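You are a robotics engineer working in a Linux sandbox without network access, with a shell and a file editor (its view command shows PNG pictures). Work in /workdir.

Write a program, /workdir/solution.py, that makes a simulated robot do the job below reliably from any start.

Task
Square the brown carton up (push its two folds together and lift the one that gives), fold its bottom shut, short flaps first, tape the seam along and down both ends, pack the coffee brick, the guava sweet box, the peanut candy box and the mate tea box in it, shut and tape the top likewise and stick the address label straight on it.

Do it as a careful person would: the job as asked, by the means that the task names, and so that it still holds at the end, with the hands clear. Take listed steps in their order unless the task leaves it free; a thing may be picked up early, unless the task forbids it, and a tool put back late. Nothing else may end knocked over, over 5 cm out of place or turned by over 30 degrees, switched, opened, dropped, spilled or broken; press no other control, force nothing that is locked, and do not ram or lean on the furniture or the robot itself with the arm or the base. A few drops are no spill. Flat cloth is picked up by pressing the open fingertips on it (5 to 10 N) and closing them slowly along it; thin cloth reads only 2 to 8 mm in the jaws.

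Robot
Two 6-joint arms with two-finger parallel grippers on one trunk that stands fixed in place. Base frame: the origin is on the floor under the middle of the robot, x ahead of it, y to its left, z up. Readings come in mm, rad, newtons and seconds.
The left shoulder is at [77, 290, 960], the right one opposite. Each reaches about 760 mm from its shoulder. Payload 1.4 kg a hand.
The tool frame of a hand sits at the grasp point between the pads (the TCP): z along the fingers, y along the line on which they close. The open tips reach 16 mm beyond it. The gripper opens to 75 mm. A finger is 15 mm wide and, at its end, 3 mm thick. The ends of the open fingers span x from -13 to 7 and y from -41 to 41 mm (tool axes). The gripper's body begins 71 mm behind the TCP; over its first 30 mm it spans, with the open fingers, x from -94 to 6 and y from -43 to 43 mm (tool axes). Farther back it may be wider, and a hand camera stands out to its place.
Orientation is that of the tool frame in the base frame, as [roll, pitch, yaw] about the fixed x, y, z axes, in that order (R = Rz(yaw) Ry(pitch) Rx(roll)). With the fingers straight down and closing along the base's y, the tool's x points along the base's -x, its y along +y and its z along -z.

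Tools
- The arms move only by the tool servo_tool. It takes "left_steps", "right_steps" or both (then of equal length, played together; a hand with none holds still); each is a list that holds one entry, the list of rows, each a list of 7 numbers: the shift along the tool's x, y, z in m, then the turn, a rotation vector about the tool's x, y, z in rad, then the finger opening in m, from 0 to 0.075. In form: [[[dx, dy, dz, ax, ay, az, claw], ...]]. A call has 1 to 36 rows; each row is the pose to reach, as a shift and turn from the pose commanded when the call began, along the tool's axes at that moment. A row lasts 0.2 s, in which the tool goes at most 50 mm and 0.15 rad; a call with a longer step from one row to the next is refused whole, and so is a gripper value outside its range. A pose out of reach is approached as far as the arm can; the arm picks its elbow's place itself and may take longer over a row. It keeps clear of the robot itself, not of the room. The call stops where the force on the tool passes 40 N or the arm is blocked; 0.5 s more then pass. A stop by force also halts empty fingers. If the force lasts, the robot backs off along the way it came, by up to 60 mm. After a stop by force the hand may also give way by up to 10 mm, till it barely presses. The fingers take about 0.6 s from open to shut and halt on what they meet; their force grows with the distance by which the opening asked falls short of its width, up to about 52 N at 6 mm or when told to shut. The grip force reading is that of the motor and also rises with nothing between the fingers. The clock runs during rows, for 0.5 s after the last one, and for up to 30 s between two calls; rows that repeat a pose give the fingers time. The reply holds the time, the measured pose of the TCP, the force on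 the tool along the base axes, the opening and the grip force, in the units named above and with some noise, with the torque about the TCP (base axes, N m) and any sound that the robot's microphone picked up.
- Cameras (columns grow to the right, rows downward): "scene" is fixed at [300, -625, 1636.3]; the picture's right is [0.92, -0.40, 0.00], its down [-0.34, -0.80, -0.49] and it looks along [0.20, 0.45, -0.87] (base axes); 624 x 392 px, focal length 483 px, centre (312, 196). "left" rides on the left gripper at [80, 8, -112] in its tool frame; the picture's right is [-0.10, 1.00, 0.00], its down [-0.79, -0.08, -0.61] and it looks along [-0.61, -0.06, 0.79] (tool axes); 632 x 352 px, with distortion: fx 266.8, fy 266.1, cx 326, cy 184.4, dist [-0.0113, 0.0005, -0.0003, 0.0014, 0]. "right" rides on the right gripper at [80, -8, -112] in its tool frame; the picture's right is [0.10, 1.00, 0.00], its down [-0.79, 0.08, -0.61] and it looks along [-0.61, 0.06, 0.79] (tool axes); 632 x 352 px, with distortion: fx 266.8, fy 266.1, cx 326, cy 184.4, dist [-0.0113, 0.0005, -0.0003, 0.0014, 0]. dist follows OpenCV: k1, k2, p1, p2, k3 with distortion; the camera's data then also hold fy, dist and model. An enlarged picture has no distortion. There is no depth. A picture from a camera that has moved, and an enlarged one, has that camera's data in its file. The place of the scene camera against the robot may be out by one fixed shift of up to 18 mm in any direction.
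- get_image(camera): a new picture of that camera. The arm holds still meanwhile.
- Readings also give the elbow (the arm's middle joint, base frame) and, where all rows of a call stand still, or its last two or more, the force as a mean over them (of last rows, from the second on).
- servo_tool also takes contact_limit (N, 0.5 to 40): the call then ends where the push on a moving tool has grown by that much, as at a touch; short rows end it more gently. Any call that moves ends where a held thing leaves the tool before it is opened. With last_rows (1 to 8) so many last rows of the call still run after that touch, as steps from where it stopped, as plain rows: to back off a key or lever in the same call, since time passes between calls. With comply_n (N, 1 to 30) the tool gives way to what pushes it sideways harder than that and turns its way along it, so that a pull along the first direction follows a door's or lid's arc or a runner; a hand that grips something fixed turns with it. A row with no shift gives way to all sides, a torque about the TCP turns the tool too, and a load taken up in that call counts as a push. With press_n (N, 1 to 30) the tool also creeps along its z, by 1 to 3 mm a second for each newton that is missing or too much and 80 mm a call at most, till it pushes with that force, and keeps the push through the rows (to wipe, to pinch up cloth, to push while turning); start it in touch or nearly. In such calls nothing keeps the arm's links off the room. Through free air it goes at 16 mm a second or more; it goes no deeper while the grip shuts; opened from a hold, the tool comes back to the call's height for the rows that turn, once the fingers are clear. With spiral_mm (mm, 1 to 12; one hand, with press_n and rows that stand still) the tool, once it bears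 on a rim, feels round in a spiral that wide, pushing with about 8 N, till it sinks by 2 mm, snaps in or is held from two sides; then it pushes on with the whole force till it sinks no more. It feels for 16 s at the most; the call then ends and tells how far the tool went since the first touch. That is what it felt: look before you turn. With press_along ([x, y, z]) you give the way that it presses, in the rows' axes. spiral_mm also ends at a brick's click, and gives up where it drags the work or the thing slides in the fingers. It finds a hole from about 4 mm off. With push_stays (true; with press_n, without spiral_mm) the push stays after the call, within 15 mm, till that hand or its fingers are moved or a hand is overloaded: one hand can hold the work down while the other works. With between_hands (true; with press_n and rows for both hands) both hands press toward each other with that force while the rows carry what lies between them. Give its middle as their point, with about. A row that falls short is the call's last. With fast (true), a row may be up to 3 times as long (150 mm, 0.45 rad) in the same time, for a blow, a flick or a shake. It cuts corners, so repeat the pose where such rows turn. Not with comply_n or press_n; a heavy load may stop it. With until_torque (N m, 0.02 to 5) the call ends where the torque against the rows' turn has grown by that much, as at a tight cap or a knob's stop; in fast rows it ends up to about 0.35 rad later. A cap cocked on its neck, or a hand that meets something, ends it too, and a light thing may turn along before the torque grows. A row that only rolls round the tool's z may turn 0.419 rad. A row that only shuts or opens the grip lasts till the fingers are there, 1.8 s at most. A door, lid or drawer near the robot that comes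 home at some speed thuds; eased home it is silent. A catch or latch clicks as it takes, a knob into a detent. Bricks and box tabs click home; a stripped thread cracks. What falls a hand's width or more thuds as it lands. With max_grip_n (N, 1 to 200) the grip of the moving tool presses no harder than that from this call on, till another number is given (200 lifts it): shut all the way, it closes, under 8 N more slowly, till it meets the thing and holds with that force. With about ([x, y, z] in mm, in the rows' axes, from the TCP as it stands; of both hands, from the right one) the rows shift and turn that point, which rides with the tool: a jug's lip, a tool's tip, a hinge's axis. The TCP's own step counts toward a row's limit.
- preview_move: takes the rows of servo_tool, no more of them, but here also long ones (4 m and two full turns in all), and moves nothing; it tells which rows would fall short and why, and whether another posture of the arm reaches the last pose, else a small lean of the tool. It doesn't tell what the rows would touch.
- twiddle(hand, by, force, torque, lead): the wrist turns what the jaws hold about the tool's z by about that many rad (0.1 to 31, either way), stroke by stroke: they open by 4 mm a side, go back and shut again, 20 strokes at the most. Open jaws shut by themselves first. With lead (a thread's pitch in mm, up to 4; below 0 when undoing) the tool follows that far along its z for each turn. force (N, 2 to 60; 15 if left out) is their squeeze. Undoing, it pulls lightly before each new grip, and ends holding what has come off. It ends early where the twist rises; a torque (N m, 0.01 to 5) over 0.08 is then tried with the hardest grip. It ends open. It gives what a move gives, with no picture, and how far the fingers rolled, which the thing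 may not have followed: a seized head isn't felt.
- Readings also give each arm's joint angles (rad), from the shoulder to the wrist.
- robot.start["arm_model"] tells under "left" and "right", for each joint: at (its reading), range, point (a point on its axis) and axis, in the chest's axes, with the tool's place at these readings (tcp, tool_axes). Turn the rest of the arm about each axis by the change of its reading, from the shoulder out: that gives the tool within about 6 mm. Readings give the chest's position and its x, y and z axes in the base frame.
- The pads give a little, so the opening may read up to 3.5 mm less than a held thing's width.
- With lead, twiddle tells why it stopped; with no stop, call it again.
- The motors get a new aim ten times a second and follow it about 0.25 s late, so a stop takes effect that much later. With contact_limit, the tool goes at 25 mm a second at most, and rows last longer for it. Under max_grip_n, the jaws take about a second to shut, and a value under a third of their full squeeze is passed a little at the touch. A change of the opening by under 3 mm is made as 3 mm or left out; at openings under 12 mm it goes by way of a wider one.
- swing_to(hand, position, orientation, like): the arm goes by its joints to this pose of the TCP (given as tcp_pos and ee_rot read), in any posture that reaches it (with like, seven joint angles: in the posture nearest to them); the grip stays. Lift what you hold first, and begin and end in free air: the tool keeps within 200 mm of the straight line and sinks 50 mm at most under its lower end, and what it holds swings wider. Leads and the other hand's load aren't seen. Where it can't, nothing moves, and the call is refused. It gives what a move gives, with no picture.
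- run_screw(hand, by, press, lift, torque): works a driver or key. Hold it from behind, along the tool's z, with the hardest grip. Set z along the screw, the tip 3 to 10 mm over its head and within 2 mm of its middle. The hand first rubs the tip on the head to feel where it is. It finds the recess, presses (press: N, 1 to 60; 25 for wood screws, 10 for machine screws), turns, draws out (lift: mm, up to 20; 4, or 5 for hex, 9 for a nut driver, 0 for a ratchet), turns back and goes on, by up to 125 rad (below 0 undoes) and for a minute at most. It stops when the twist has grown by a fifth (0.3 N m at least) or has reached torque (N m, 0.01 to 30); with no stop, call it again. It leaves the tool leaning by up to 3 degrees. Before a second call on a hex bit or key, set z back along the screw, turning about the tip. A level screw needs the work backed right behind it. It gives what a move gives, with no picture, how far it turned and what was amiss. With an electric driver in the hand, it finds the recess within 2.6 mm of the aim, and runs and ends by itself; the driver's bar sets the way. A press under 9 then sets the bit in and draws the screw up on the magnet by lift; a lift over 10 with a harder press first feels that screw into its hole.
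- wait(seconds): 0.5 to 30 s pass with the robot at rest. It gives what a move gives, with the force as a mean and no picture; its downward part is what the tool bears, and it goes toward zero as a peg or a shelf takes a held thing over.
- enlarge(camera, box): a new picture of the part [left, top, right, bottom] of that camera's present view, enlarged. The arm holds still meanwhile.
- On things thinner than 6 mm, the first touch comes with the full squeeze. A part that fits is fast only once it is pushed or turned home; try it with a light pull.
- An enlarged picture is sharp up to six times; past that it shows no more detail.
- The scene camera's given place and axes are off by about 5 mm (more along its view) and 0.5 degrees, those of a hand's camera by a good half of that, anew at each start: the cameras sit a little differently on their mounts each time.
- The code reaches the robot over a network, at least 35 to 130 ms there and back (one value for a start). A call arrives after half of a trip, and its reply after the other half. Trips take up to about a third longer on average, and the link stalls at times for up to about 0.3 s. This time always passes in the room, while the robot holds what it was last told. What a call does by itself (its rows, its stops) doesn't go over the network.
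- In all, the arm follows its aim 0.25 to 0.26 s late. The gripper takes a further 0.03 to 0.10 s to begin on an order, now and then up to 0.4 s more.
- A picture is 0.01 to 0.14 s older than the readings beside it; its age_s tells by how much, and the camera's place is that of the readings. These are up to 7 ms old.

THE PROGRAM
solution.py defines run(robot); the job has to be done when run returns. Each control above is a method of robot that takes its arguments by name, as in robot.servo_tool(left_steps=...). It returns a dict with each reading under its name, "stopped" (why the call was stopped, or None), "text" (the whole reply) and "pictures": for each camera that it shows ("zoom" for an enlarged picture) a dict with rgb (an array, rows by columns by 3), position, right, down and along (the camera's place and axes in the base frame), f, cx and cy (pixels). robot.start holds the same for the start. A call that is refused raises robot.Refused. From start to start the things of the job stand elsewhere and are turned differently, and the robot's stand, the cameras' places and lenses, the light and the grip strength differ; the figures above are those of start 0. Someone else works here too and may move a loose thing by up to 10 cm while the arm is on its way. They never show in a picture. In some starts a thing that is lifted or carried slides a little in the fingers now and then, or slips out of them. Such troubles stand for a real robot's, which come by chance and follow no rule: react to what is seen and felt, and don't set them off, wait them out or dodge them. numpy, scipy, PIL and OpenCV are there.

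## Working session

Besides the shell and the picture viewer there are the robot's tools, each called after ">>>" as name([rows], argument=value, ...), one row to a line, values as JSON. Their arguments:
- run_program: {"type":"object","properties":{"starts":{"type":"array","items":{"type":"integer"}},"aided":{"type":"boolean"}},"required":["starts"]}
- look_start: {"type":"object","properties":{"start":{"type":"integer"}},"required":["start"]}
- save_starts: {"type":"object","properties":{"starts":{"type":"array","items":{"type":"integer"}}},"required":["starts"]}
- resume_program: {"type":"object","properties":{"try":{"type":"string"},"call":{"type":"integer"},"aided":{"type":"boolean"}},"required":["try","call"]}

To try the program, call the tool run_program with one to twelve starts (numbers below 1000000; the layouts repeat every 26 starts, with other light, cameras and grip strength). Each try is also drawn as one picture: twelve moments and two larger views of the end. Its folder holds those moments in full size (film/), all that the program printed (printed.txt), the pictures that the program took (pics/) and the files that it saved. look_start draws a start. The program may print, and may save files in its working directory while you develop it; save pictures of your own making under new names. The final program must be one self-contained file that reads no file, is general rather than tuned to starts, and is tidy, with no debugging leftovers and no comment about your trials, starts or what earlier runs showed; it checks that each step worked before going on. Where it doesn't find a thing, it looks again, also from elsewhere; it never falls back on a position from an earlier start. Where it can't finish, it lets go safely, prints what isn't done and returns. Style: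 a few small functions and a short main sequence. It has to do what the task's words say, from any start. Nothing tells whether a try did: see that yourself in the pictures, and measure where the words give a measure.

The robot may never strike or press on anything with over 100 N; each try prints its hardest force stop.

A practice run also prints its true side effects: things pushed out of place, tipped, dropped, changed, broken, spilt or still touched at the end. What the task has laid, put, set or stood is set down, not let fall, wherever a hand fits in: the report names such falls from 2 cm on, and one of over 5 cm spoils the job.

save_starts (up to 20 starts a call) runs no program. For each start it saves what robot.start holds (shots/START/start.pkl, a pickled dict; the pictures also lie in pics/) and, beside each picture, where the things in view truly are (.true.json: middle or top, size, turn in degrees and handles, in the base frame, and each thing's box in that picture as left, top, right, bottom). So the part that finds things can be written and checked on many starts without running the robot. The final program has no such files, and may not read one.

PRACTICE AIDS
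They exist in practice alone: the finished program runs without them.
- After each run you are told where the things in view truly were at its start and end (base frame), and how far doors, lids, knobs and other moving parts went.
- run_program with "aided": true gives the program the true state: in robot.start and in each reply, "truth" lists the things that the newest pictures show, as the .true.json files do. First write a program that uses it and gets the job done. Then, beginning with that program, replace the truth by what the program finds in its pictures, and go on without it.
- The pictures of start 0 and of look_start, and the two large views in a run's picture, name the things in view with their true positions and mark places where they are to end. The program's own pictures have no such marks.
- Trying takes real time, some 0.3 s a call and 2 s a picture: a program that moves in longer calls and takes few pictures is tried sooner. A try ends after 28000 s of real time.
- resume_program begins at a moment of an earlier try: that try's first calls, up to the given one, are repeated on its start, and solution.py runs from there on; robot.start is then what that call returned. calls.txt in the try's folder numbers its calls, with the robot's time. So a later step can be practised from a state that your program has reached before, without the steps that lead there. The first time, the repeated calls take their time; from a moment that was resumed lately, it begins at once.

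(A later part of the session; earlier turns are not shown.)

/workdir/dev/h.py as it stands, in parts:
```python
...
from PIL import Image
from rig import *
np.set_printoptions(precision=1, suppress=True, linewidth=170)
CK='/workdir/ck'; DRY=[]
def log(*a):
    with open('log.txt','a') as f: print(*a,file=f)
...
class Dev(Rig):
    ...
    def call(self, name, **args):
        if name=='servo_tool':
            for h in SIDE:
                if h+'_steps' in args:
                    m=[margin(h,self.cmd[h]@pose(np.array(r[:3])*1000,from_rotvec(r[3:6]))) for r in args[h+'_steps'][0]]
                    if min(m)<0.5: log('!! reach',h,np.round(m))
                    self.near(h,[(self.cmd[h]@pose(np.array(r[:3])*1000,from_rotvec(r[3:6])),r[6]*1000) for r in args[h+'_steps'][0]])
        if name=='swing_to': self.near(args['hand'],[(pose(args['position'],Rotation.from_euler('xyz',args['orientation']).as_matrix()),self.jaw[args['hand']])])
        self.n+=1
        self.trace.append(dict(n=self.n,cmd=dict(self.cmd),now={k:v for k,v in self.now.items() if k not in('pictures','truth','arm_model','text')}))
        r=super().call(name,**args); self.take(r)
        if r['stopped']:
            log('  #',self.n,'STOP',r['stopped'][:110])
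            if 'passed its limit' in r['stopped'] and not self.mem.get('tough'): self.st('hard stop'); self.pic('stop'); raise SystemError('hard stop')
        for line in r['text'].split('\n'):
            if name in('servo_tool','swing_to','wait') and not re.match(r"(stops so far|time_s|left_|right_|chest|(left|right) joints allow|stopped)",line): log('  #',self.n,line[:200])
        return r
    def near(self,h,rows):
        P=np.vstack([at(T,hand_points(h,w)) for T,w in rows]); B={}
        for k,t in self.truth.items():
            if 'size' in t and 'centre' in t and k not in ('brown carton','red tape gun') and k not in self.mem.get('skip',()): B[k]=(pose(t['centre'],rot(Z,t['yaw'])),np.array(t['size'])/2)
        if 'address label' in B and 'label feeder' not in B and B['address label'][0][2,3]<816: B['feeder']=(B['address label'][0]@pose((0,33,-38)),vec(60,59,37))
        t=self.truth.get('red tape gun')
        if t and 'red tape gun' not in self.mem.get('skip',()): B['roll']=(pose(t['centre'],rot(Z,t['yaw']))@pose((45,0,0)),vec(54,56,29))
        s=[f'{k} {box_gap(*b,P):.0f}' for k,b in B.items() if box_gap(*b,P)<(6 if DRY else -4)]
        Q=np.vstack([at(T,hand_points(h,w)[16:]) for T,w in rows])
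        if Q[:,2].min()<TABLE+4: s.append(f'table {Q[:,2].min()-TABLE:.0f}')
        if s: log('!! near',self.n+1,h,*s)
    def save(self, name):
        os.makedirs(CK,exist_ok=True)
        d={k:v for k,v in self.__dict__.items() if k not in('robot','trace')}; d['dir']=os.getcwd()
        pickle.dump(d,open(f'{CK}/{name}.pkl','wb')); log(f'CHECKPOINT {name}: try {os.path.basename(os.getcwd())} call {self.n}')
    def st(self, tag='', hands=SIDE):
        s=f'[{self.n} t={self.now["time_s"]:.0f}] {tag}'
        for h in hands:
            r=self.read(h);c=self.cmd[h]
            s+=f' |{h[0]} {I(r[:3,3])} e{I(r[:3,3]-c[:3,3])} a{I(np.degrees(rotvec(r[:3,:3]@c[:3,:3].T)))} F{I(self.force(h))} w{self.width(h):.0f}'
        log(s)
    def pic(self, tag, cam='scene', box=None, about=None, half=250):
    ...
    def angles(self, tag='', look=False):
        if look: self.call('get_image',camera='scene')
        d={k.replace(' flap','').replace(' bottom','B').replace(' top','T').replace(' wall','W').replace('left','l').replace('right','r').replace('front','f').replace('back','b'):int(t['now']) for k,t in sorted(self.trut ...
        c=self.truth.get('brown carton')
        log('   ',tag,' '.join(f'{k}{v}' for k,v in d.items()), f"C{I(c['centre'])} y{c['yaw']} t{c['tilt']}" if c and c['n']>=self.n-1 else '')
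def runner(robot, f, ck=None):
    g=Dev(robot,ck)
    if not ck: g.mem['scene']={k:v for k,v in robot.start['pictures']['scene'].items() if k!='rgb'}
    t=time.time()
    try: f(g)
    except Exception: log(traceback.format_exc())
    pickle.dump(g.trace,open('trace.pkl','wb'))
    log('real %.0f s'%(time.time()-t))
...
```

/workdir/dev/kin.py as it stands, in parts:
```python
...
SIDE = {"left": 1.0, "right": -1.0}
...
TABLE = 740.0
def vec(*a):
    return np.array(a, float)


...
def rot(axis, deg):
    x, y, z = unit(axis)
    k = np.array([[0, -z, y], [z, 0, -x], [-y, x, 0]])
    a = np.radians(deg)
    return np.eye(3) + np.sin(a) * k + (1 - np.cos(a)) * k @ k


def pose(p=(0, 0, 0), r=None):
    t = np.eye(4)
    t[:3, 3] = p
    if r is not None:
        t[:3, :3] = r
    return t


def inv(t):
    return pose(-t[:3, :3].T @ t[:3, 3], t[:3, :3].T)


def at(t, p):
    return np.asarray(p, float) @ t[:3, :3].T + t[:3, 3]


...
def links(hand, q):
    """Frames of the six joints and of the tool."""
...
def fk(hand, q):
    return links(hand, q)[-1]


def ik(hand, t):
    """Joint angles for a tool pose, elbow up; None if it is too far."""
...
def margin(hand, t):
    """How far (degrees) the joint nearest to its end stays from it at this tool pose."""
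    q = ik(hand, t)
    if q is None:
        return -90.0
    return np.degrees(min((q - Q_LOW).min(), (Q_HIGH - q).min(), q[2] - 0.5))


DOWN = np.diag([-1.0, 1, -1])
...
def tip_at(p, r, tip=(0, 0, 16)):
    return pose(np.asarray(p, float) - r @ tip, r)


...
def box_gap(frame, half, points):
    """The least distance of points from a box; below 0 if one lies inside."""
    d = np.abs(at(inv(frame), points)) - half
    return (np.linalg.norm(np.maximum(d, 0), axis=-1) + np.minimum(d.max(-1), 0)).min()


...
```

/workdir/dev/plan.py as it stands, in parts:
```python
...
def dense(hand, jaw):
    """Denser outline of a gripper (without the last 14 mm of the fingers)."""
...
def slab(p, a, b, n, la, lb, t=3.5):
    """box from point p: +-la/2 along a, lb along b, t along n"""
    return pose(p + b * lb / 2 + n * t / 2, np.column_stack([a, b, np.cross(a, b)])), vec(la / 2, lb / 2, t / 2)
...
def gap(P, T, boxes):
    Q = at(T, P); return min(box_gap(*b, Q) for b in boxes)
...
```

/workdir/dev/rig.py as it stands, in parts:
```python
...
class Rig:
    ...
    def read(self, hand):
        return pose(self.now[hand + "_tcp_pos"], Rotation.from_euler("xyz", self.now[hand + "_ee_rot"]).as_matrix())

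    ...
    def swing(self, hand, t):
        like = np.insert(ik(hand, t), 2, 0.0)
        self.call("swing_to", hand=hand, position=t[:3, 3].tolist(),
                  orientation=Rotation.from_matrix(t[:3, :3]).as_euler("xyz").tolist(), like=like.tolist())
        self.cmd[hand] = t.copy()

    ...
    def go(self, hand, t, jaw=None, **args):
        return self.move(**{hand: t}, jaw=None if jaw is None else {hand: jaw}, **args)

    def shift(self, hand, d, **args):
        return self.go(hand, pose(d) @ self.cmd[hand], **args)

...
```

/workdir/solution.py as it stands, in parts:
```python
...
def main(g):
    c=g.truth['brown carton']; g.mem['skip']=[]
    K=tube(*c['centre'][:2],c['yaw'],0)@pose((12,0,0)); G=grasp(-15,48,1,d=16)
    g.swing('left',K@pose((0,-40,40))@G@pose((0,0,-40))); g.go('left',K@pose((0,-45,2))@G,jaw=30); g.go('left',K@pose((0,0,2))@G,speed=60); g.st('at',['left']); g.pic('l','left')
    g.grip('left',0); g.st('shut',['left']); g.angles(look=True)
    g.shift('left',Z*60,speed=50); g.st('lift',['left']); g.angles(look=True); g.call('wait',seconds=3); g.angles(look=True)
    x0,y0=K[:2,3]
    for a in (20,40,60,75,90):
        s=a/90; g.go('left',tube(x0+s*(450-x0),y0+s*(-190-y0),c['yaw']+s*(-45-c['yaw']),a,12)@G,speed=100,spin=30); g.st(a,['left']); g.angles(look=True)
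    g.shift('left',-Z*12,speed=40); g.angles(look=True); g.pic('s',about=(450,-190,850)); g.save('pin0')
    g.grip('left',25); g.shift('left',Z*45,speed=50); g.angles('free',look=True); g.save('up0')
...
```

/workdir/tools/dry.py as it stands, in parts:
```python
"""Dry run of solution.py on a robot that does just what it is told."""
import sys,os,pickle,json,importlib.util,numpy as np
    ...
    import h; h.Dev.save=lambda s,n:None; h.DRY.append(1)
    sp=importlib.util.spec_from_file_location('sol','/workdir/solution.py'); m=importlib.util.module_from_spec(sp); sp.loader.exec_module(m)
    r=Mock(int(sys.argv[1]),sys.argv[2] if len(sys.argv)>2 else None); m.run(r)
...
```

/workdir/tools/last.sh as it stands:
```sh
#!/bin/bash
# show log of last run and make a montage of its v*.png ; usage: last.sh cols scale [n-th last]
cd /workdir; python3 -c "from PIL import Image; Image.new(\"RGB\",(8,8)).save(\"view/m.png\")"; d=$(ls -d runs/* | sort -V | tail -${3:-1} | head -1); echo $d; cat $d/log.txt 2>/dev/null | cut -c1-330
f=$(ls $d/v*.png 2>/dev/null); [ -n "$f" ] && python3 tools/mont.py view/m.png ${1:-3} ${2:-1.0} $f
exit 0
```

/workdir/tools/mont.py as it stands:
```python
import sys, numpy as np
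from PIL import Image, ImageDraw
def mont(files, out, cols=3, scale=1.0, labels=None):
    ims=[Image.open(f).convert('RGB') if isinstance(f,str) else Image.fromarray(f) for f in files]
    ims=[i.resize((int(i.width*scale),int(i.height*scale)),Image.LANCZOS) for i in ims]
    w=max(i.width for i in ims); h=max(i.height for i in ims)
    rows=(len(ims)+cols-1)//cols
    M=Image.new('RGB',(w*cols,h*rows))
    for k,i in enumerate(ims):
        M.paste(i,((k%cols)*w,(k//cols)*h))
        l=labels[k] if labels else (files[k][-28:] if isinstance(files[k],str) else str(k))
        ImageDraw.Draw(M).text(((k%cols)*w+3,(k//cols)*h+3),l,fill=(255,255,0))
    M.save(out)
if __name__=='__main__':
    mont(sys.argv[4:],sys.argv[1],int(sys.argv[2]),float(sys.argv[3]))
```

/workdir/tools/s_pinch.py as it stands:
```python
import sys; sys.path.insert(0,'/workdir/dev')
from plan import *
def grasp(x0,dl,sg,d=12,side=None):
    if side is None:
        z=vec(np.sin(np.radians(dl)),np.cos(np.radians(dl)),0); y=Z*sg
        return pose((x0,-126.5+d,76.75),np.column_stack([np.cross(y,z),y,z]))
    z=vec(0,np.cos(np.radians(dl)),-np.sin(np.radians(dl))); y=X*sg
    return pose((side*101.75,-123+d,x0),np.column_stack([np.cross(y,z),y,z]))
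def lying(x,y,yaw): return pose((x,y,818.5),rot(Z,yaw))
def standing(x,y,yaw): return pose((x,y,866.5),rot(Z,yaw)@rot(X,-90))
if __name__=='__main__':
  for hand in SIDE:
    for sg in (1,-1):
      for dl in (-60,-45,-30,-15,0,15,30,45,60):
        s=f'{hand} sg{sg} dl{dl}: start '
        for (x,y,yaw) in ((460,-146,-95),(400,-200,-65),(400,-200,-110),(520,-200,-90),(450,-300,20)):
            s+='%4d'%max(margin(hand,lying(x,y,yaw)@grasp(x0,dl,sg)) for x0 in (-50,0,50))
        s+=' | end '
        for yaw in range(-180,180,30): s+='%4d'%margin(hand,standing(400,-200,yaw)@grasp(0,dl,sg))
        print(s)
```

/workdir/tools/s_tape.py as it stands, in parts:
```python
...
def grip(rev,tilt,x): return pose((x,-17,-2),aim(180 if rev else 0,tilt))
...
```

```bash
cd /workdir && python3 - <<'E'
import sys; sys.path.insert(0,'/workdir/dev'); sys.path.insert(0,'/workdir/tools')
from plan import *
from s_pinch import grasp
np.set_printoptions(precision=0,suppress=True)
def tube(x,y,yaw,a,up=0):
    r=np.radians(a); return pose((x,y,TABLE+up+126.5*np.sin(r)+78.5*np.cos(r)),rot(Z,yaw)@rot(X,-a))
K=tube(460,-146,-95,0)@pose((12,0,0))
for dl in (20,35,48,60):
  for x0 in (-15,15,45):
    G=grasp(x0,dl,1,16); print(dl,x0,np.degrees(ik('left',K@G)),round(margin('left',K@pose((0,-40,0))@G)),round(margin('left',K@G@pose((0,0,-50)))),round(margin('left',tube(450,-190,-45,90,12)@G)))
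E
```

```text
20 -15 [ 73.  53. 113. -76. 138. -90.] 9 6 -90
20 15 [ 75.  56. 105. -71. 140. -90.] 15 11 -90
20 45 [ 76.  60.  96. -66. 141. -90.] 20 17 -90
35 -15 [ 70.  50. 123. -83. 120. -90.] 2 -3 -90
35 15 [ 71.  52. 116. -78. 121. -90.] 7 2 -90
35 45 [ 73.  55. 108. -73. 123. -90.] 13 7 -90
48 -15 [ 65.  48. 129. -87. 102. -90.] -3 -9 21
48 15 [ 67.  50. 122. -82. 104. -90.] 2 -3 -90
48 45 [ 69.  52. 115. -77. 106. -90.] 8 2 -90
60 -15 [ 59.  47. 132. -89.  84. -90.] -5 -11 47
60 15 [ 62.  49. 126. -85.  87. -90.] 0 -6 34
60 45 [ 64.  51. 119. -80.  89. -90.] 5 -1 16
```

```bash
cd /workdir && python3 - <<'E'
s=open('solution.py').read()
s=s.replace("G=grasp(-15,48,1,d=16)","G=grasp(-5,52,1,d=14); G0=pose(G[:3,3],rot(X,-12)@G[:3,:3])")
s=s.replace("K@pose((0,-40,40))@G@pose((0,0,-40))","K@pose((0,-45,30))@G0").replace("K@pose((0,-45,2))@G,","K@pose((0,-40,5))@G0,").replace("K@pose((0,0,2))@G,","K@pose((0,0,2))@G0,")
open('solution.py','w').write(s)
E
python3 tools/dry.py 17 sq3
```

```text
dry ok, sim time 20
```

>>> resume_program(try="033_start17", call=62, aided=true)

```text
start 17: the program ran to its end; ended at 97 s after 26 calls; force stops 0; side effects: none; picture: runs/041_start17/film.png
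truly, at the start (base frame, mm): brown carton middle [487.0, -77.0, 742.0], turned -91.0 degrees; coffee brick middle [372.0, 210.0, 764.0], turned -85.0 degrees; brown carton inside top [442.0, -76.0, 818.0], turned -91.0 degrees; guava sweet box middle [378.0, 110.0, 761.0], turned -90.0 degrees; peanut candy box middle [458.0, 214.0, 763.0], turned -88.0 degrees; mate tea box middle [464.0, 115.0, 764.0], turned -84.0 degrees; address label middle [576.0, 105.0, 815.0], turned -91.0 degrees; pantry tray middle [418.0, 162.0, 746.0], turned -87.0 degrees; brown carton left bottom flap middle [403.0, -50.0, 748.0], turned to 0.0 degrees (shut 90.0, open 0.0); brown carton front bottom flap middle [398.0, -75.0, 742.0], turned to 0.0 degrees (shut 90.0, open 0.0); label feeder middle [609.0, 105.0, 777.0], turned -91.0 degrees; brown carton left wall middle [487.0, -52.0, 748.0], turned to 2.0 degrees (shut 90.0, open 0.0); brown carton back bottom flap middle [395.0, -225.0, 751.0], turned to 0.0 degrees (shut 90.0, open 0.0); brown carton right bottom flap middle [398.0, -250.0, 744.0], turned to -0.0 degrees (shut 90.0, open 0.0); brown carton left top flap middle [572.0, -54.0, 748.0], turned to 0.0 degrees (shut 90.0, open 0.0); brown carton back wall middle [484.0, -227.0, 751.0], turned to 178.0 degrees (shut 90.0, open 0.0)
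truly, at the end (base frame, mm): coffee brick middle [372.0, 210.0, 764.0], turned -85.0 degrees; guava sweet box middle [378.0, 110.0, 761.0], turned -90.0 degrees; peanut candy box middle [458.0, 214.0, 763.0], turned -88.0 degrees; mate tea box middle [464.0, 115.0, 764.0], turned -84.0 degrees; address label middle [576.0, 105.0, 815.0], turned -91.0 degrees; brown carton back top flap middle [543.0, -198.0, 885.0], turned to 0.0 degrees (shut 90.0, open 0.0); brown carton back wall middle [460.0, -227.0, 885.0], turned to 111.2 degrees (shut 90.0, open 0.0); brown carton right bottom flap middle [404.0, -326.0, 813.0], turned to 0.0 degrees (shut 90.0, open 0.0); brown carton back bottom flap middle [376.0, -256.0, 885.0], turned to 0.6 degrees (shut 90.0, open 0.0); brown carton left top flap middle [497.0, -78.0, 814.0], turned to 0.0 degrees (shut 90.0, open 0.0); brown carton right wall middle [484.0, -298.0, 813.0], turned to 68.8 degrees (shut 90.0, open 0.0); brown carton left wall middle [417.0, -105.0, 814.0], turned to 68.8 degrees (shut 90.0, open 0.0); brown carton left bottom flap middle [337.0, -134.0, 814.0], turned to 1.5 degrees (shut 90.0, open 0.0); red tape gun middle [483.0, -600.0, 769.0], turned -7.0 degrees; brown carton front bottom flap middle [358.0, -205.0, 742.0], turned to 1.1 degrees (shut 90.0, open 0.0); label feeder middle [609.0, 105.0, 777.0], turned -91.0 degrees
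truly, parts that move: brown carton left bottom flap turns from 90 (shut) to 0 (open) degrees: 0 at the start, 0 to 1.5 on the way, 1.5 at the end; brown carton front bottom flap turns from 90 (shut) to 0 (open) degrees: 0 at the start, 0 to 1.1 on the way, 1.1 at the end; brown carton left wall turns from 90 (shut) to 0 (open) degrees: 2 at the start, 2 to 85.3 on the way, 68.8 at the end; brown carton back bottom flap turns from 90 (shut) to 0 (open) degrees: 0 at the start, 0 to 0.6 on the way, 0.6 at the end; brown carton right bottom flap turns from 90 (shut) to 0 (open) degrees: -0 at the start, -0 to -0 on the way, 0 at the end; brown carton left top flap turns from 90 (shut) to 0 (open) degrees: 0 at the start, 0 to 0 on the way, 0 at the end; brown carton back wall turns from 90 (shut) to 0 (open) degrees: 178 at the start, 94.7 to 178 on the way, 111.2 at the end; brown carton right wall turns from 90 (shut) to 0 (open) degrees: 85.3 at the start, 68.8 to 85.3 on the way, 68.8 at the end
```

```bash
cd /workdir && tools/last.sh 2 1.0
```

```text
runs/041_start17
[65 t=77] at |l (347,-142,902) e(0,2,4) a(-1,0,1) F(0,1,1) w30
[67 t=79] shut |l (348,-142,901) e(0,1,3) a(-1,0,0) F(-1,1,1) w0
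     bB0 bT0 bW111 fB1 lB1 lW68 rB0 rT0 rW68 C(442,-176,742) y-71.0 t0
[69 t=81] lift |l (348,-143,959) e(0,0,2) a(-1,0,0) F(0,0,-1) w0
     bB0 bT0 bW111 fB1 lB1 lW68 rB0 rT0 rW68 C(442,-176,742) y-71.0 t0
     bB0 bT0 bW111 fB1 lB1 lW68 rB0 rT0 rW68 C(442,-176,742) y-71.0 t0
[73 t=86] 20 |l (376,-171,990) e(-1,-3,10) a(-1,-2,-1) F(-1,2,0) w0
     bB0 bT0 bW111 fB1 lB1 lW68 rB0 rT0 rW68 C(442,-176,742) y-71.0 t0
[75 t=88] 40 |l (420,-182,1036) e(1,-4,11) a(-2,-2,-1) F(-2,2,-1) w0
     bB0 bT0 bW111 fB1 lB1 lW68 rB0 rT0 rW68 C(442,-176,742) y-71.0 t0
[77 t=89] 60 |l (464,-172,1046) e(4,-2,10) a(-1,-2,0) F(-2,3,0) w0
     bB0 bT0 bW111 fB1 lB1 lW68 rB0 rT0 rW68 C(442,-176,742) y-71.0 t0
[79 t=91] 75 |l (487,-153,1027) e(3,1,4) a(0,-1,0) F(-3,3,0) w0
     bB0 bT0 bW111 fB1 lB1 lW68 rB0 rT0 rW68 C(442,-176,742) y-71.0 t0
[81 t=92] 90 |l (500,-128,986) e(-1,5,-6) a(2,0,0) F(2,-3,0) w0
     bB0 bT0 bW111 fB1 lB1 lW68 rB0 rT0 rW68 C(442,-176,742) y-71.0 t0
     bB0 bT0 bW111 fB1 lB1 lW68 rB0 rT0 rW68 C(442,-176,742) y-71.0 t0
CHECKPOINT pin0: try 041_start17 call 85
    free bB0 bT0 bW111 lB1 lT0 lW68 rB0 rT0 rW68 C(442,-176,742) y-71.0 t0
CHECKPOINT up0: try 041_start17 call 88
real 24 s
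```

View /workdir/view/m.png

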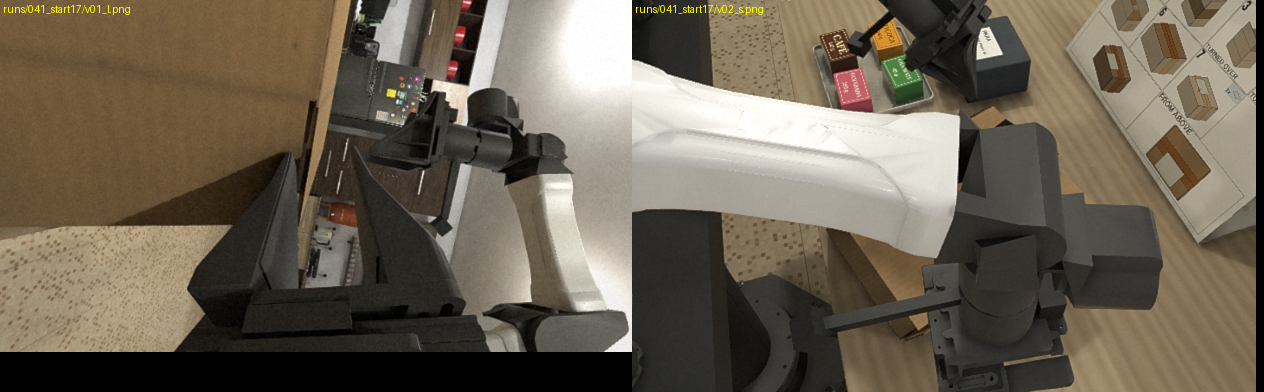

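```bash
cd /workdir && ls runs/041_start17/film; tail -28 runs/041_start17/calls.txt | cut -c1-150; python3 tools/mont.py view/m.png 2 1.0 $(ls runs/041_start17/film/* | head -4)
```

```text
00_73s.png
01_79s.png
02_79s.png
03_81s.png
04_85s.png
05_86s.png
06_89s.png
07_91s.png
08_92s.png
09_93s.png
10_96s.png
11_97s.png
61 72.8 s servo_tool
62 72.9 s enlarge
63 74.6 s swing_to
64 76.0 s servo_tool
65 77.4 s servo_tool
66 77.5 s get_image
67 78.9 s servo_tool
68 79.0 s get_image
69 80.8 s servo_tool
70 81.0 s get_image
71 84.6 s wait
72 84.7 s get_image
73 86.0 s servo_tool
74 86.1 s get_image
75 87.5 s servo_tool
76 87.7 s get_image
77 89.1 s servo_tool
78 89.3 s get_image
79 90.6 s servo_tool
80 90.7 s get_image
81 92.0 s servo_tool
82 92.1 s get_image
83 93.1 s servo_tool
84 93.2 s get_image
85 93.3 s enlarge
86 94.7 s servo_tool
87 96.3 s servo_tool
88 96.5 s get_image
```

View /workdir/view/m.png

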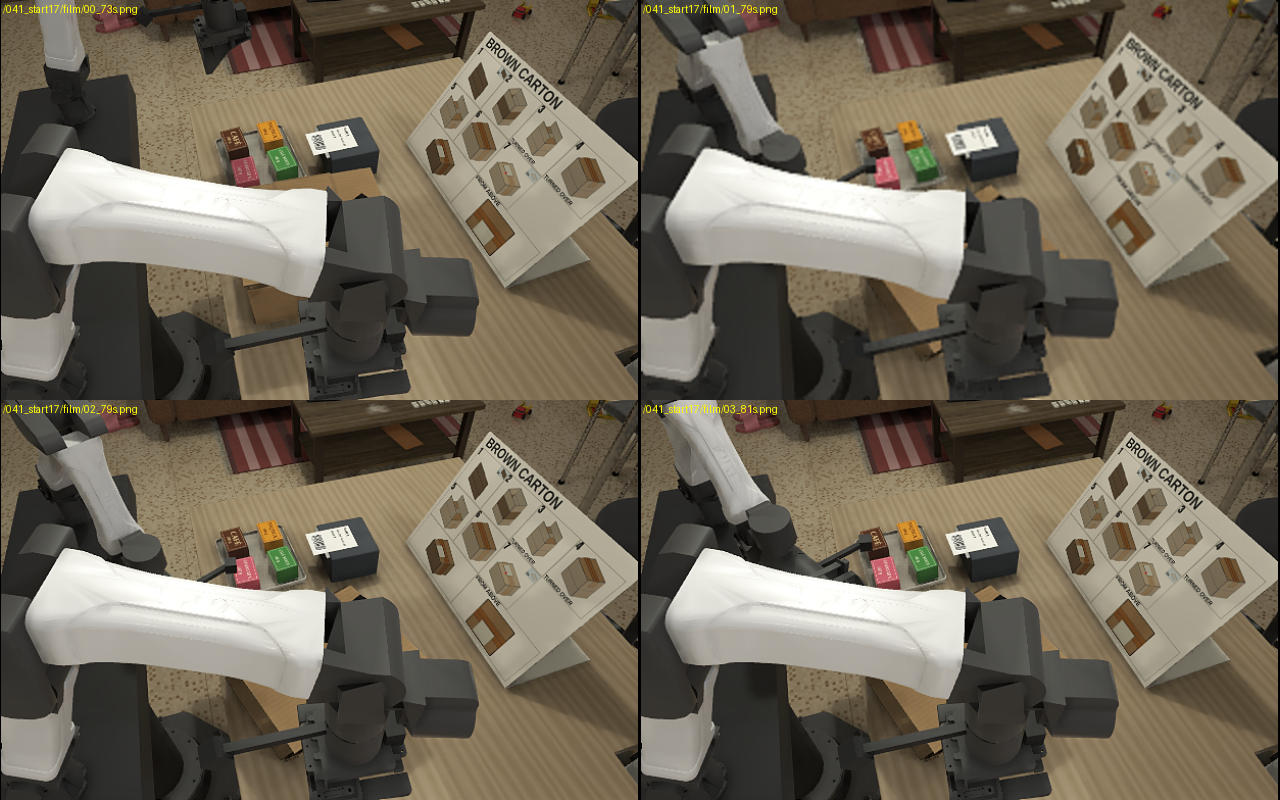

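```bash
cd /workdir && cat >> dev/plan.py <<'E'
def tube(x,y,yaw,a,up=0):
    """frame of the squared carton: x left->right, y toward its top, z front->back; a = 0 lying, 90 bottom up, -90 upright"""
    r=np.radians(a); return pose((x,y,TABLE+up+126.5*abs(np.sin(r))+78.5*np.cos(r)),rot(Z,yaw)@rot(X,-a))
def hinge(K,side,end):
    """middle of a flap's hinge, inward direction, outward along the axis"""
    n=dict(l=X,r=-X,f=Z,b=-Z)[side]; e=-Y if end=='B' else Y
    return at(K,-n*(100 if side in 'lr' else 75)+e*(47 if side in 'lr' else 50.5)),K[:3,:3]@n,K[:3,:3]@e
def panels(K,**ang):
    out={}
    for s in 'lrfb':
        w=150 if s in 'lr' else 200
        for end in 'BT':
            p,n,e=hinge(K,s,end); a=np.radians(ang.get(s+end,0))
            out[s+end]=slab(p,np.cross(n,e),e*np.cos(a)+n*np.sin(a),e*np.sin(a)-n*np.cos(a),w-3,76)
        out[s+'W']=slab(p,np.cross(n,e),-e,-n,w,94 if s in 'lr' else 101)
    return out
E
python3 - <<'E'
s=open('/workdir/dev/h.py').read()
s=s.replace("from rig import *","from rig import *\nfrom plan import dense, tube, hinge, panels")
s=s.replace("""        if name=='swing_to': self.near(args['hand'],[(pose(args['position'],Rotation.from_euler('xyz',args['orientation']).as_matrix()),self.jaw[args['hand']])])""",
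"""        if name=='swing_to':
            h=args['hand']; q0=ik(h,self.cmd[h]); q1=ik(h,pose(args['position'],Rotation.from_euler('xyz',args['orientation']).as_matrix()))
            if q0 is not None: self.near(h,[(fk(h,q0+s*(q1-q0)),self.jaw[h]) for s in np.linspace(0,1,15)])""")
s=s.replace("""        if s: log('!! near'""","""        if self.mem.get('panels'):
            D=np.vstack([at(T,dense(h,w)) for T,w in rows]); s+=[f'{k} {box_gap(*b,D):.0f}' for k,b in self.mem['panels'].items() if box_gap(*b,D)<(6 if DRY else -4)]
        if s: log('!! near'""")
open('/workdir/dev/h.py','w').write(s)
s=open('/workdir/solution.py').read()
import re
s=re.sub(r"def tube.*?\n.*?\n","",s,1)
s=s.replace("    g.swing('left',K@pose((0,-45,30))@G0);","    g.mem['panels']=panels(K); g.go('right',tip_at((330,-480,980),DOWN))\n    g.swing('left',K@pose((-130,-45,90))@G0); g.go('left',K@pose((-30,-45,30))@G0,jaw=30); g.angles(look=True);")
s=s.replace("    g.shift('left',Z*60","    g.mem['panels']=None; g.shift('left',Z*60")
open('/workdir/solution.py','w').write(s)
E
python3 tools/dry.py 17 sq3
```

```text
!! near 70 left bB -2
dry ok, sim time 23<stdin>:13: DeprecationWarning: 'count' is passed as positional argument
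```

>>> resume_program(try="033_start17", call=62, aided=true)

```text
start 17: the program ran to its end; ended at 99 s after 29 calls; force stops 0; side effects: none; picture: runs/042_start17/film.png
truly, at the start (base frame, mm): brown carton middle [487.0, -77.0, 742.0], turned -91.0 degrees; coffee brick middle [372.0, 210.0, 764.0], turned -85.0 degrees; brown carton inside top [442.0, -76.0, 818.0], turned -91.0 degrees; guava sweet box middle [378.0, 110.0, 761.0], turned -90.0 degrees; peanut candy box middle [458.0, 214.0, 763.0], turned -88.0 degrees; mate tea box middle [464.0, 115.0, 764.0], turned -84.0 degrees; address label middle [576.0, 105.0, 815.0], turned -91.0 degrees; pantry tray middle [418.0, 162.0, 746.0], turned -87.0 degrees; brown carton left bottom flap middle [403.0, -50.0, 748.0], turned to 0.0 degrees (shut 90.0, open 0.0); brown carton front bottom flap middle [398.0, -75.0, 742.0], turned to 0.0 degrees (shut 90.0, open 0.0); label feeder middle [609.0, 105.0, 777.0], turned -91.0 degrees; brown carton left wall middle [487.0, -52.0, 748.0], turned to 2.0 degrees (shut 90.0, open 0.0); brown carton back bottom flap middle [395.0, -225.0, 751.0], turned to 0.0 degrees (shut 90.0, open 0.0); brown carton right bottom flap middle [398.0, -250.0, 744.0], turned to -0.0 degrees (shut 90.0, open 0.0); brown carton left top flap middle [572.0, -54.0, 748.0], turned to 0.0 degrees (shut 90.0, open 0.0); brown carton back wall middle [484.0, -227.0, 751.0], turned to 178.0 degrees (shut 90.0, open 0.0)
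truly, at the end (base frame, mm): brown carton middle [386.0, -234.0, 866.0], turned -41.0 degrees; coffee brick middle [372.0, 210.0, 764.0], turned -85.0 degrees; brown carton inside top [436.0, -177.0, 911.0], turned -41.0 degrees; guava sweet box middle [378.0, 110.0, 761.0], turned -90.0 degrees; peanut candy box middle [458.0, 214.0, 763.0], turned -88.0 degrees; mate tea box middle [464.0, 115.0, 764.0], turned -84.0 degrees; address label middle [576.0, 105.0, 815.0], turned -91.0 degrees; brown carton back bottom flap middle [506.0, -137.0, 955.0], turned to -1.4 degrees (shut 90.0, open 0.0); brown carton right bottom flap middle [522.0, -253.0, 951.0], turned to 0.0 degrees (shut 90.0, open 0.0); brown carton left bottom flap middle [369.0, -119.0, 951.0], turned to 0.0 degrees (shut 90.0, open 0.0); brown carton back wall middle [505.0, -138.0, 866.0], turned to 100.3 degrees (shut 90.0, open 0.0); brown carton front bottom flap middle [386.0, -234.0, 955.0], turned to 0.1 degrees (shut 90.0, open 0.0); brown carton right wall middle [522.0, -253.0, 866.0], turned to 79.7 degrees (shut 90.0, open 0.0); brown carton left wall middle [369.0, -119.0, 866.0], turned to 79.7 degrees (shut 90.0, open 0.0); brown carton back top flap middle [505.0, -138.0, 778.0], turned to 0.0 degrees (shut 90.0, open 0.0); brown carton right top flap middle [522.0, -253.0, 782.0], turned to 0.0 degrees (shut 90.0, open 0.0)
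truly, parts that move: brown carton left bottom flap turns from 90 (shut) to 0 (open) degrees: 0 at the start, 0 to 0 on the way, 0 at the end; brown carton front bottom flap turns from 90 (shut) to 0 (open) degrees: 0 at the start, 0 to 0.1 on the way, 0.1 at the end; brown carton left wall turns from 90 (shut) to 0 (open) degrees: 2 at the start, 2 to 85.3 on the way, 79.7 at the end; brown carton back bottom flap turns from 90 (shut) to 0 (open) degrees: 0 at the start, -10.5 to 0 on the way, -1.4 at the end; brown carton right bottom flap turns from 90 (shut) to 0 (open) degrees: -0 at the start, -0 to -0 on the way, 0 at the end; brown carton left top flap turns from 90 (shut) to 0 (open) degrees: 0 at the start, 0 to 0 on the way, 0 at the end; brown carton back wall turns from 90 (shut) to 0 (open) degrees: 178 at the start, 94.7 to 178 on the way, 100.3 at the end; brown carton right wall turns from 90 (shut) to 0 (open) degrees: 85.3 at the start, 79.7 to 85.3 on the way, 79.7 at the end
```

```bash
cd /workdir && tools/last.sh 2 1.0
```

```text
runs/042_start17
     bB0 bT0 bW94 fB0 lB0 lT0 lW85 rB0 rT0 rW85 C(460,-146,742) y-95.0 t0
[68 t=80] at |l (348,-142,903) e(1,1,5) a(-1,0,1) F(-2,1,1) w30
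[70 t=81] shut |l (349,-145,916) e(2,-1,18) a(-1,-4,0) F(0,0,3) w3
     bB-10 bT0 bW98 fB0 fT0 lB0 rB0 rT0 rW81 C(460,-145,747) y-94.0 t3
[72 t=83] lift |l (347,-142,956) e(-1,1,-1) a(0,0,0) F(0,0,-2) w3
     bB-2 bT0 bW98 fB0 fT2 lB0 rB0 rT0 rW81 C(420,-138,772) y-94.0 t13
     bB-2 bT0 bW98 fB0 lB0 rB0 rT0 rW81 C(420,-138,772) y-94.0 t13
[76 t=88] 20 |l (376,-171,985) e(-2,-3,6) a(-1,-1,-1) F(-1,2,1) w3
     bB0 bT0 bW98 fB0 lB0 rB0 rT0 rW81 C(420,-159,793) y-83.0 t22
[78 t=90] 40 |l (418,-183,1031) e(0,-5,6) a(-1,-2,-1) F(-1,3,-1) w3
     bB0 bT0 bW98 fB0 lB0 lW82 rB0 rT0 rW82 C(391,-182,830) y-71.0 t42
[80 t=92] 60 |l (463,-170,1042) e(3,0,5) a(0,-2,0) F(-2,3,-2) w3
     bB0 bT0 bW98 fB0 lB0 lW82 rB0 rT0 rW82 C(382,-205,861) y-58.0 t62
[82 t=93] 75 |l (488,-152,1027) e(3,2,4) a(1,-1,0) F(-2,4,-3) w3
     bB-1 bT0 bW98 fB0 lB0 lW82 rB0 rT0 rW82 C(383,-221,875) y-50.0 t76
[84 t=94] 90 |l (502,-126,986) e(1,6,-5) a(2,0,0) F(3,-3,1) w3
     bB-1 bT0 bW100 fB0 lB0 lW79 rB0 rT0 rW79 C(382,-229,869) y-41.0 t90
     bB-1 bT0 bW100 fB0 lB0 lW79 rB0 rT0 rW79 C(386,-234,867) y-41.0 t90
CHECKPOINT pin0: try 042_start17 call 88
    free bB-1 bT0 bW100 fB0 lB0 lW79 rB0 rT0 rW79 C(386,-234,866) y-41.0 t90
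CHECKPOINT up0: try 042_start17 call 91
real 37 s
```

View /workdir/view/m.png

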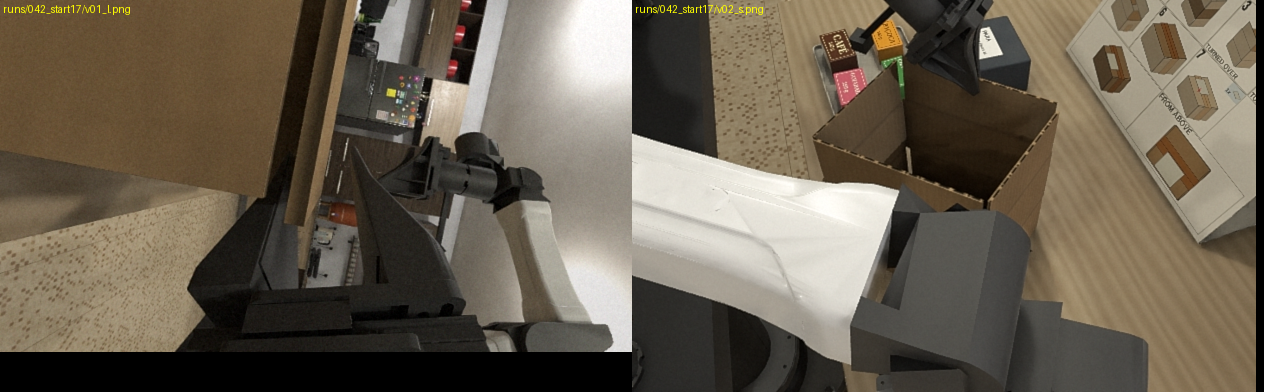

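```bash
cd /workdir
cat >> dev/plan.py <<'E'
def hand_boxes(hand,T,jaw):
    q=ik(hand,T); out=[(T@pose((-44,0,-86)),vec(50,43,17)),(T@pose((-44,0,-150)),vec(36,36,55)),(T@pose((49,8*SIDE[hand],-115)),vec(45,14,14)),
         (T@pose((-5,0,-2)),vec(11,jaw/2+7,18)),(T@pose((-30,0,-44)),vec(36,jaw/2+17,25))]
    if q is not None:
        F=links(hand,q); out+=[(F[3]@pose((0,0,-20)),vec(38,42,55)),(F[2]@pose((122,0,55)),vec(125,34,34))]
    return out
def arm_points(hand,T,jaw):
    P=[at(T,dense(hand,jaw))]; q=ik(hand,T)
    if q is not None:
        F=links(hand,q); c=np.array([(a,b) for a in (-1,0,1) for b in (-1,0,1) if a or b])
        P+=[at(F[3],[(38*a,42*b,z) for a,b in c for z in (-74,-40,0,35)]),at(F[2],[(x,34*a,55+34*b) for a,b in c for x in range(0,250,35)])]
    return np.vstack(P)
def hands_gap(Tl,jl,Tr,jr):
    return min(min(box_gap(*b,arm_points('right',Tr,jr)) for b in hand_boxes('left',Tl,jl)),min(box_gap(*b,arm_points('left',Tl,jl)) for b in hand_boxes('right',Tr,jr)))
def flap_frame(K,side,end,a):
    """origin mid hinge, z along the flap from its hinge, y its inner normal"""
    p,n,e=hinge(K,side,end); r=np.radians(a); z=e*np.cos(r)+n*np.sin(r); y=n*np.cos(r)-e*np.sin(r)
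    return pose(p,np.column_stack([np.cross(y,z),y,z]))
def pinch(s,dl,sg,r=62):
    z=vec(np.sin(np.radians(dl)),0,-np.cos(np.radians(dl))); y=Y*sg
    return pose((s,-1.75,r),np.column_stack([np.cross(y,z),y,z]))
E
cat > /tmp/s.py <<'E'
import sys,pickle; sys.path.insert(0,'/workdir/dev')
from plan import *
np.set_printoptions(precision=0,suppress=True)
d=pickle.load(open('/workdir/ck/pin0.pkl','rb')); Tl=d['cmd']['left']
u=rot(Z,-41)@X; c=vec(505,-138,0)-np.cross(Z,u)*76.75; K=tube(c[0],c[1],-41,90); print(c, flap_frame(K,'r','B',0))
out=[]
for sg in (1,-1):
  for dl in range(-45,46,15):
    for s in range(-45,46,15):
        m=c1=c2=99
        for a in (0,15,30,40):
            T=flap_frame(K,'r','B',a)@pinch(s,dl,sg); m=min(m,margin('right',T))
            if m<0: break
            B=panels(K,rB=a); B.pop('rB'); c1=min(c1,gap(dense('right',4),T,B.values())); c2=min(c2,hands_gap(Tl,4,T,4))
        if m>0: out.append((round(min(m,c1,c2/2)),sg,dl,s,round(m),round(c1),round(c2)))
out.sort(reverse=True)
for o in out[:8]: print(o)
E
python3 /tmp/s.py
```

```text
[ 455. -196.    0.] [[   1.   -1.   -0.  530.]
 [   1.    1.   -0. -262.]
 [   0.    0.    1.  914.]
 [   0.    0.    0.    1.]]
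(8, 1, 30, -15, 27, 8, 17)
(3, 1, 45, 15, 46, 3, 14)
(3, 1, 15, -30, 8, 18, 7)
(3, 1, 15, -45, 10, 3, 20)
(2, 1, 30, 0, 26, 19, 4)
(1, 1, 30, -45, 27, 1, 42)
(0, 1, 45, 30, 46, 0, 3)
(0, 1, 45, -15, 45, 0, 38)
```

```bash
cd /workdir && cat > solution.py <<'E'
import sys; sys.path.insert(0,'/workdir/dev')
from h import *
from plan import *
def standing(g):
    c=g.truth['back wall']; y=g.truth['brown carton']['yaw']; p=vec(*c['centre'])-rot(Z,y)@Y*76.75
    return tube(p[0],p[1],y,90)
def main(g):
    K=standing(g); G=pinch(-15,30,1); F=lambda a:flap_frame(K,'r','B',a)@G
    g.swing('right',pose(Z*45)@F(0)); g.go('right',pose(Z*45-K[:3,0]*14)@F(0),jaw=50); g.go('right',pose(-K[:3,0]*14)@F(0),speed=60); g.angles('in',look=True)
    g.go('right',pose(-K[:3,0]*14)@F(0),jaw=0,hold=1); g.st('shut'); g.angles(look=True)
    g.go('right',F(0),speed=40); g.st('square'); g.angles(look=True); g.save('rp0')
    for top in (20,40,55):
        g.go('right',[F(a) for a in np.arange(5,top+1,5)] if top==20 else [F(a) for a in np.arange(15,top+1,5)],jaw=0,spin=25); g.st(top); g.angles(look=True)
        if top==40: g.pic('s',about=(450,-190,900),half=150)
        g.go('right',F(top-15),jaw=75); g.go('right',F(10)); g.angles('  free',look=True)
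        g.grip('right',0)
    g.go('right',[F(a) for a in (0,-10,-20,-28)],jaw=0,spin=25); g.st('out'); g.angles(look=True)
    g.go('right',F(-10),jaw=75); g.angles('  free',look=True)
def run(robot): runner(robot,main,'pin0')
E
python3 tools/dry.py 17 pin0
```

```text
!! reach right [ 34.  27.  19.  10.  -3. -90. -90. -90.]
!! reach right [-90.  -9.  10.]
dry ok, sim time 24
```

```bash
cd /workdir && python3 - <<'E'
s=open('solution.py').read()
s=s[:s.index("    g.go('right',[F(a) for a in (0,-10")]+"""    g.go('right',F(0),jaw=0); L=inv(flap_frame(K,'b','B',0))@g.cmd['left']
    for a in (-10,-20,-30): g.go('left',flap_frame(K,'b','B',a)@L,spin=25); g.st(a); g.angles(look=True)
def run(robot): runner(robot,main,'pin0')
"""
open('solution.py','w').write(s)
E
python3 tools/dry.py 17 pin0
```

```text
dry ok, sim time 25
```

>>> resume_program(try="042_start17", call=88, aided=true)

```text
start 17: the program ran to its end; ended at 125 s after 34 calls; force stops 0; side effects: wj carton back bottom is still touched; wj carton right bottom is still touched; picture: runs/043_start17/film.png
truly, at the start (base frame, mm): brown carton middle [487.0, -77.0, 742.0], turned -91.0 degrees; coffee brick middle [372.0, 210.0, 764.0], turned -85.0 degrees; brown carton inside top [442.0, -76.0, 818.0], turned -91.0 degrees; guava sweet box middle [378.0, 110.0, 761.0], turned -90.0 degrees; peanut candy box middle [458.0, 214.0, 763.0], turned -88.0 degrees; mate tea box middle [464.0, 115.0, 764.0], turned -84.0 degrees; address label middle [576.0, 105.0, 815.0], turned -91.0 degrees; pantry tray middle [418.0, 162.0, 746.0], turned -87.0 degrees; brown carton left bottom flap middle [403.0, -50.0, 748.0], turned to 0.0 degrees (shut 90.0, open 0.0); brown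 carton front bottom flap middle [398.0, -75.0, 742.0], turned to 0.0 degrees (shut 90.0, open 0.0); label feeder middle [609.0, 105.0, 777.0], turned -91.0 degrees; brown carton left wall middle [487.0, -52.0, 748.0], turned to 2.0 degrees (shut 90.0, open 0.0); brown carton back bottom flap middle [395.0, -225.0, 751.0], turned to 0.0 degrees (shut 90.0, open 0.0); brown carton right bottom flap middle [398.0, -250.0, 744.0], turned to -0.0 degrees (shut 90.0, open 0.0); brown carton left top flap middle [572.0, -54.0, 748.0], turned to 0.0 degrees (shut 90.0, open 0.0); brown carton back wall middle [484.0, -227.0, 751.0], turned to 178.0 degrees (shut 90.0, open 0.0)
truly, at the end (base frame, mm): brown carton middle [390.0, -247.0, 868.0], turned -42.0 degrees; coffee brick middle [372.0, 210.0, 764.0], turned -85.0 degrees; brown carton inside top [442.0, -189.0, 912.0], turned -42.0 degrees; guava sweet box middle [378.0, 110.0, 761.0], turned -90.0 degrees; peanut candy box middle [458.0, 214.0, 763.0], turned -88.0 degrees; mate tea box middle [464.0, 115.0, 764.0], turned -84.0 degrees; address label middle [576.0, 105.0, 815.0], turned -91.0 degrees; brown carton back bottom flap middle [515.0, -126.0, 950.0], turned to -30.8 degrees (shut 90.0, open 0.0); brown carton right bottom flap middle [523.0, -263.0, 952.0], turned to -3.3 degrees (shut 90.0, open 0.0); brown carton back wall middle [501.0, -141.0, 867.0], turned to 94.7 degrees (shut 90.0, open 0.0); brown carton right wall middle [522.0, -262.0, 867.0], turned to 85.3 degrees (shut 90.0, open 0.0); brown carton front bottom flap middle [391.0, -246.0, 956.0], turned to 0.1 degrees (shut 90.0, open 0.0); brown carton left bottom flap middle [370.0, -125.0, 952.0], turned to 0.0 degrees (shut 90.0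, open 0.0); brown carton left wall middle [370.0, -126.0, 867.0], turned to 85.3 degrees (shut 90.0, open 0.0); brown carton right top flap middle [521.0, -262.0, 782.0], turned to 0.0 degrees (shut 90.0, open 0.0); brown carton back top flap middle [501.0, -141.0, 778.0], turned to -0.1 degrees (shut 90.0, open 0.0)
truly, parts that move: brown carton left bottom flap turns from 90 (shut) to 0 (open) degrees: 0 at the start, 0 to 0 on the way, 0 at the end; brown carton front bottom flap turns from 90 (shut) to 0 (open) degrees: 0 at the start, 0 to 0.1 on the way, 0.1 at the end; brown carton left wall turns from 90 (shut) to 0 (open) degrees: 2 at the start, 2 to 85.7 on the way, 85.3 at the end; brown carton back bottom flap turns from 90 (shut) to 0 (open) degrees: 0 at the start, -30.8 to 0 on the way, -30.8 at the end; brown carton right bottom flap turns from 90 (shut) to 0 (open) degrees: -0 at the start, -3.5 to 51.8 on the way, -3.3 at the end; brown carton left top flap turns from 90 (shut) to 0 (open) degrees: 0 at the start, 0 to 0 on the way, 0 at the end; brown carton back wall turns from 90 (shut) to 0 (open) degrees: 178 at the start, 94.3 to 178 on the way, 94.7 at the end; brown carton right wall turns from 90 (shut) to 0 (open) degrees: 85.3 at the start, 79 to 85.7 on the way, 85.3 at the end
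```

```bash
cd /workdir && tools/last.sh 2 1.0
```

```text
runs/043_start17
    in bB-2 bT0 bW100 fB0 lB0 lW79 rB0 rT0 rW79 C(385,-234,867) y-41.0 t90
[93 t=102] shut |l (503,-131,982) e(2,1,3) a(0,-1,0) F(2,-1,4) w3 |r (514,-270,974) e(3,-5,-2) a(-1,0,0) F(3,-1,0) w3
     bB-1 bT0 bW97 fB0 lB0 lW82 rB-1 rT0 rW82 C(391,-241,867) y-41.0 t90
[95 t=103] square |l (503,-132,982) e(2,0,4) a(0,-1,0) F(2,-1,1) w3 |r (518,-276,975) e(-4,-2,-1) a(-1,1,0) F(-5,1,0) w3
     bB-1 bT0 bW96 fB0 lB0 lW83 rB-3 rT0 rW83 C(393,-244,868) y-41.0 t91
CHECKPOINT rp0: try 043_start17 call 96
[97 t=104] 20 |l (502,-133,982) e(1,-1,3) a(0,-1,0) F(1,0,3) w3 |r (500,-263,971) e(-5,-3,-2) a(-1,1,0) F(2,-1,5) w3
     bB-2 bT0 bW95 fB0 lB0 lW85 rB16 rT0 rW85 C(391,-247,866) y-42.0 t90
      free bB-2 bT0 bW101 fB0 lB0 lW79 rB2 rT0 rW79 C(381,-235,867) y-42.0 t90
[103 t=110] 40 |l (501,-134,982) e(0,-1,3) a(0,-1,0) F(0,-1,3) w3 |r (489,-250,961) e(-3,-2,-1) a(-1,1,0) F(0,0,5) w3
     bB-3 bT0 bW95 fB0 lB0 lW84 rB36 rT0 rW84 C(387,-248,866) y-42.0 t90
      free bB-3 bT0 bW100 fB0 lB0 lW80 rB14 rT0 rW80 C(380,-239,867) y-42.0 t90
[110 t=116] 55 |l (501,-134,982) e(0,-2,3) a(-1,0,0) F(2,-3,2) w3 |r (482,-240,953) e(-1,0,3) a(-2,1,1) F(-3,3,7) w3
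     bB-3 bW94 fB0 fT2 lB0 lW85 rB51 rT0 rW85 C(390,-251,866) y-42.0 t90
      free bB-3 bT0 bW95 fB0 lB0 lW84 rB20 rT0 rW84 C(387,-248,867) y-42.0 t90
[117 t=123] -10 |l (510,-124,980) e(2,0,3) a(1,-1,-1) F(2,-3,4) w3 |r (523,-273,977) e(2,1,1) a(0,-1,0) F(-3,1,0) w3
     bB-11 bT0 bW94 fB0 lB0 lW85 rB-2 rT0 rW85 C(391,-248,868) y-42.0 t90
[119 t=124] -20 |l (516,-116,977) e(1,0,3) a(1,-2,-1) F(-2,-1,0) w3 |r (522,-272,977) e(1,2,1) a(0,-1,0) F(-3,1,0) w3
     bB-20 bT0 bW94 fB0 lB0 lW85 rB-3 rT0 rW85 C(391,-247,868) y-42.0 t90
[121 t=125] -30 |l (521,-108,971) e(0,1,2) a(1,-2,0) F(1,-2,2) w3 |r (522,-272,977) e(1,2,1) a(1,-1,0) F(-2,1,1) w3
     bB-30 bT0 bW94 fB0 lB0 lW85 rB-3 rT0 rW85 C(390,-247,868) y-42.0 t90
real 65 s
```

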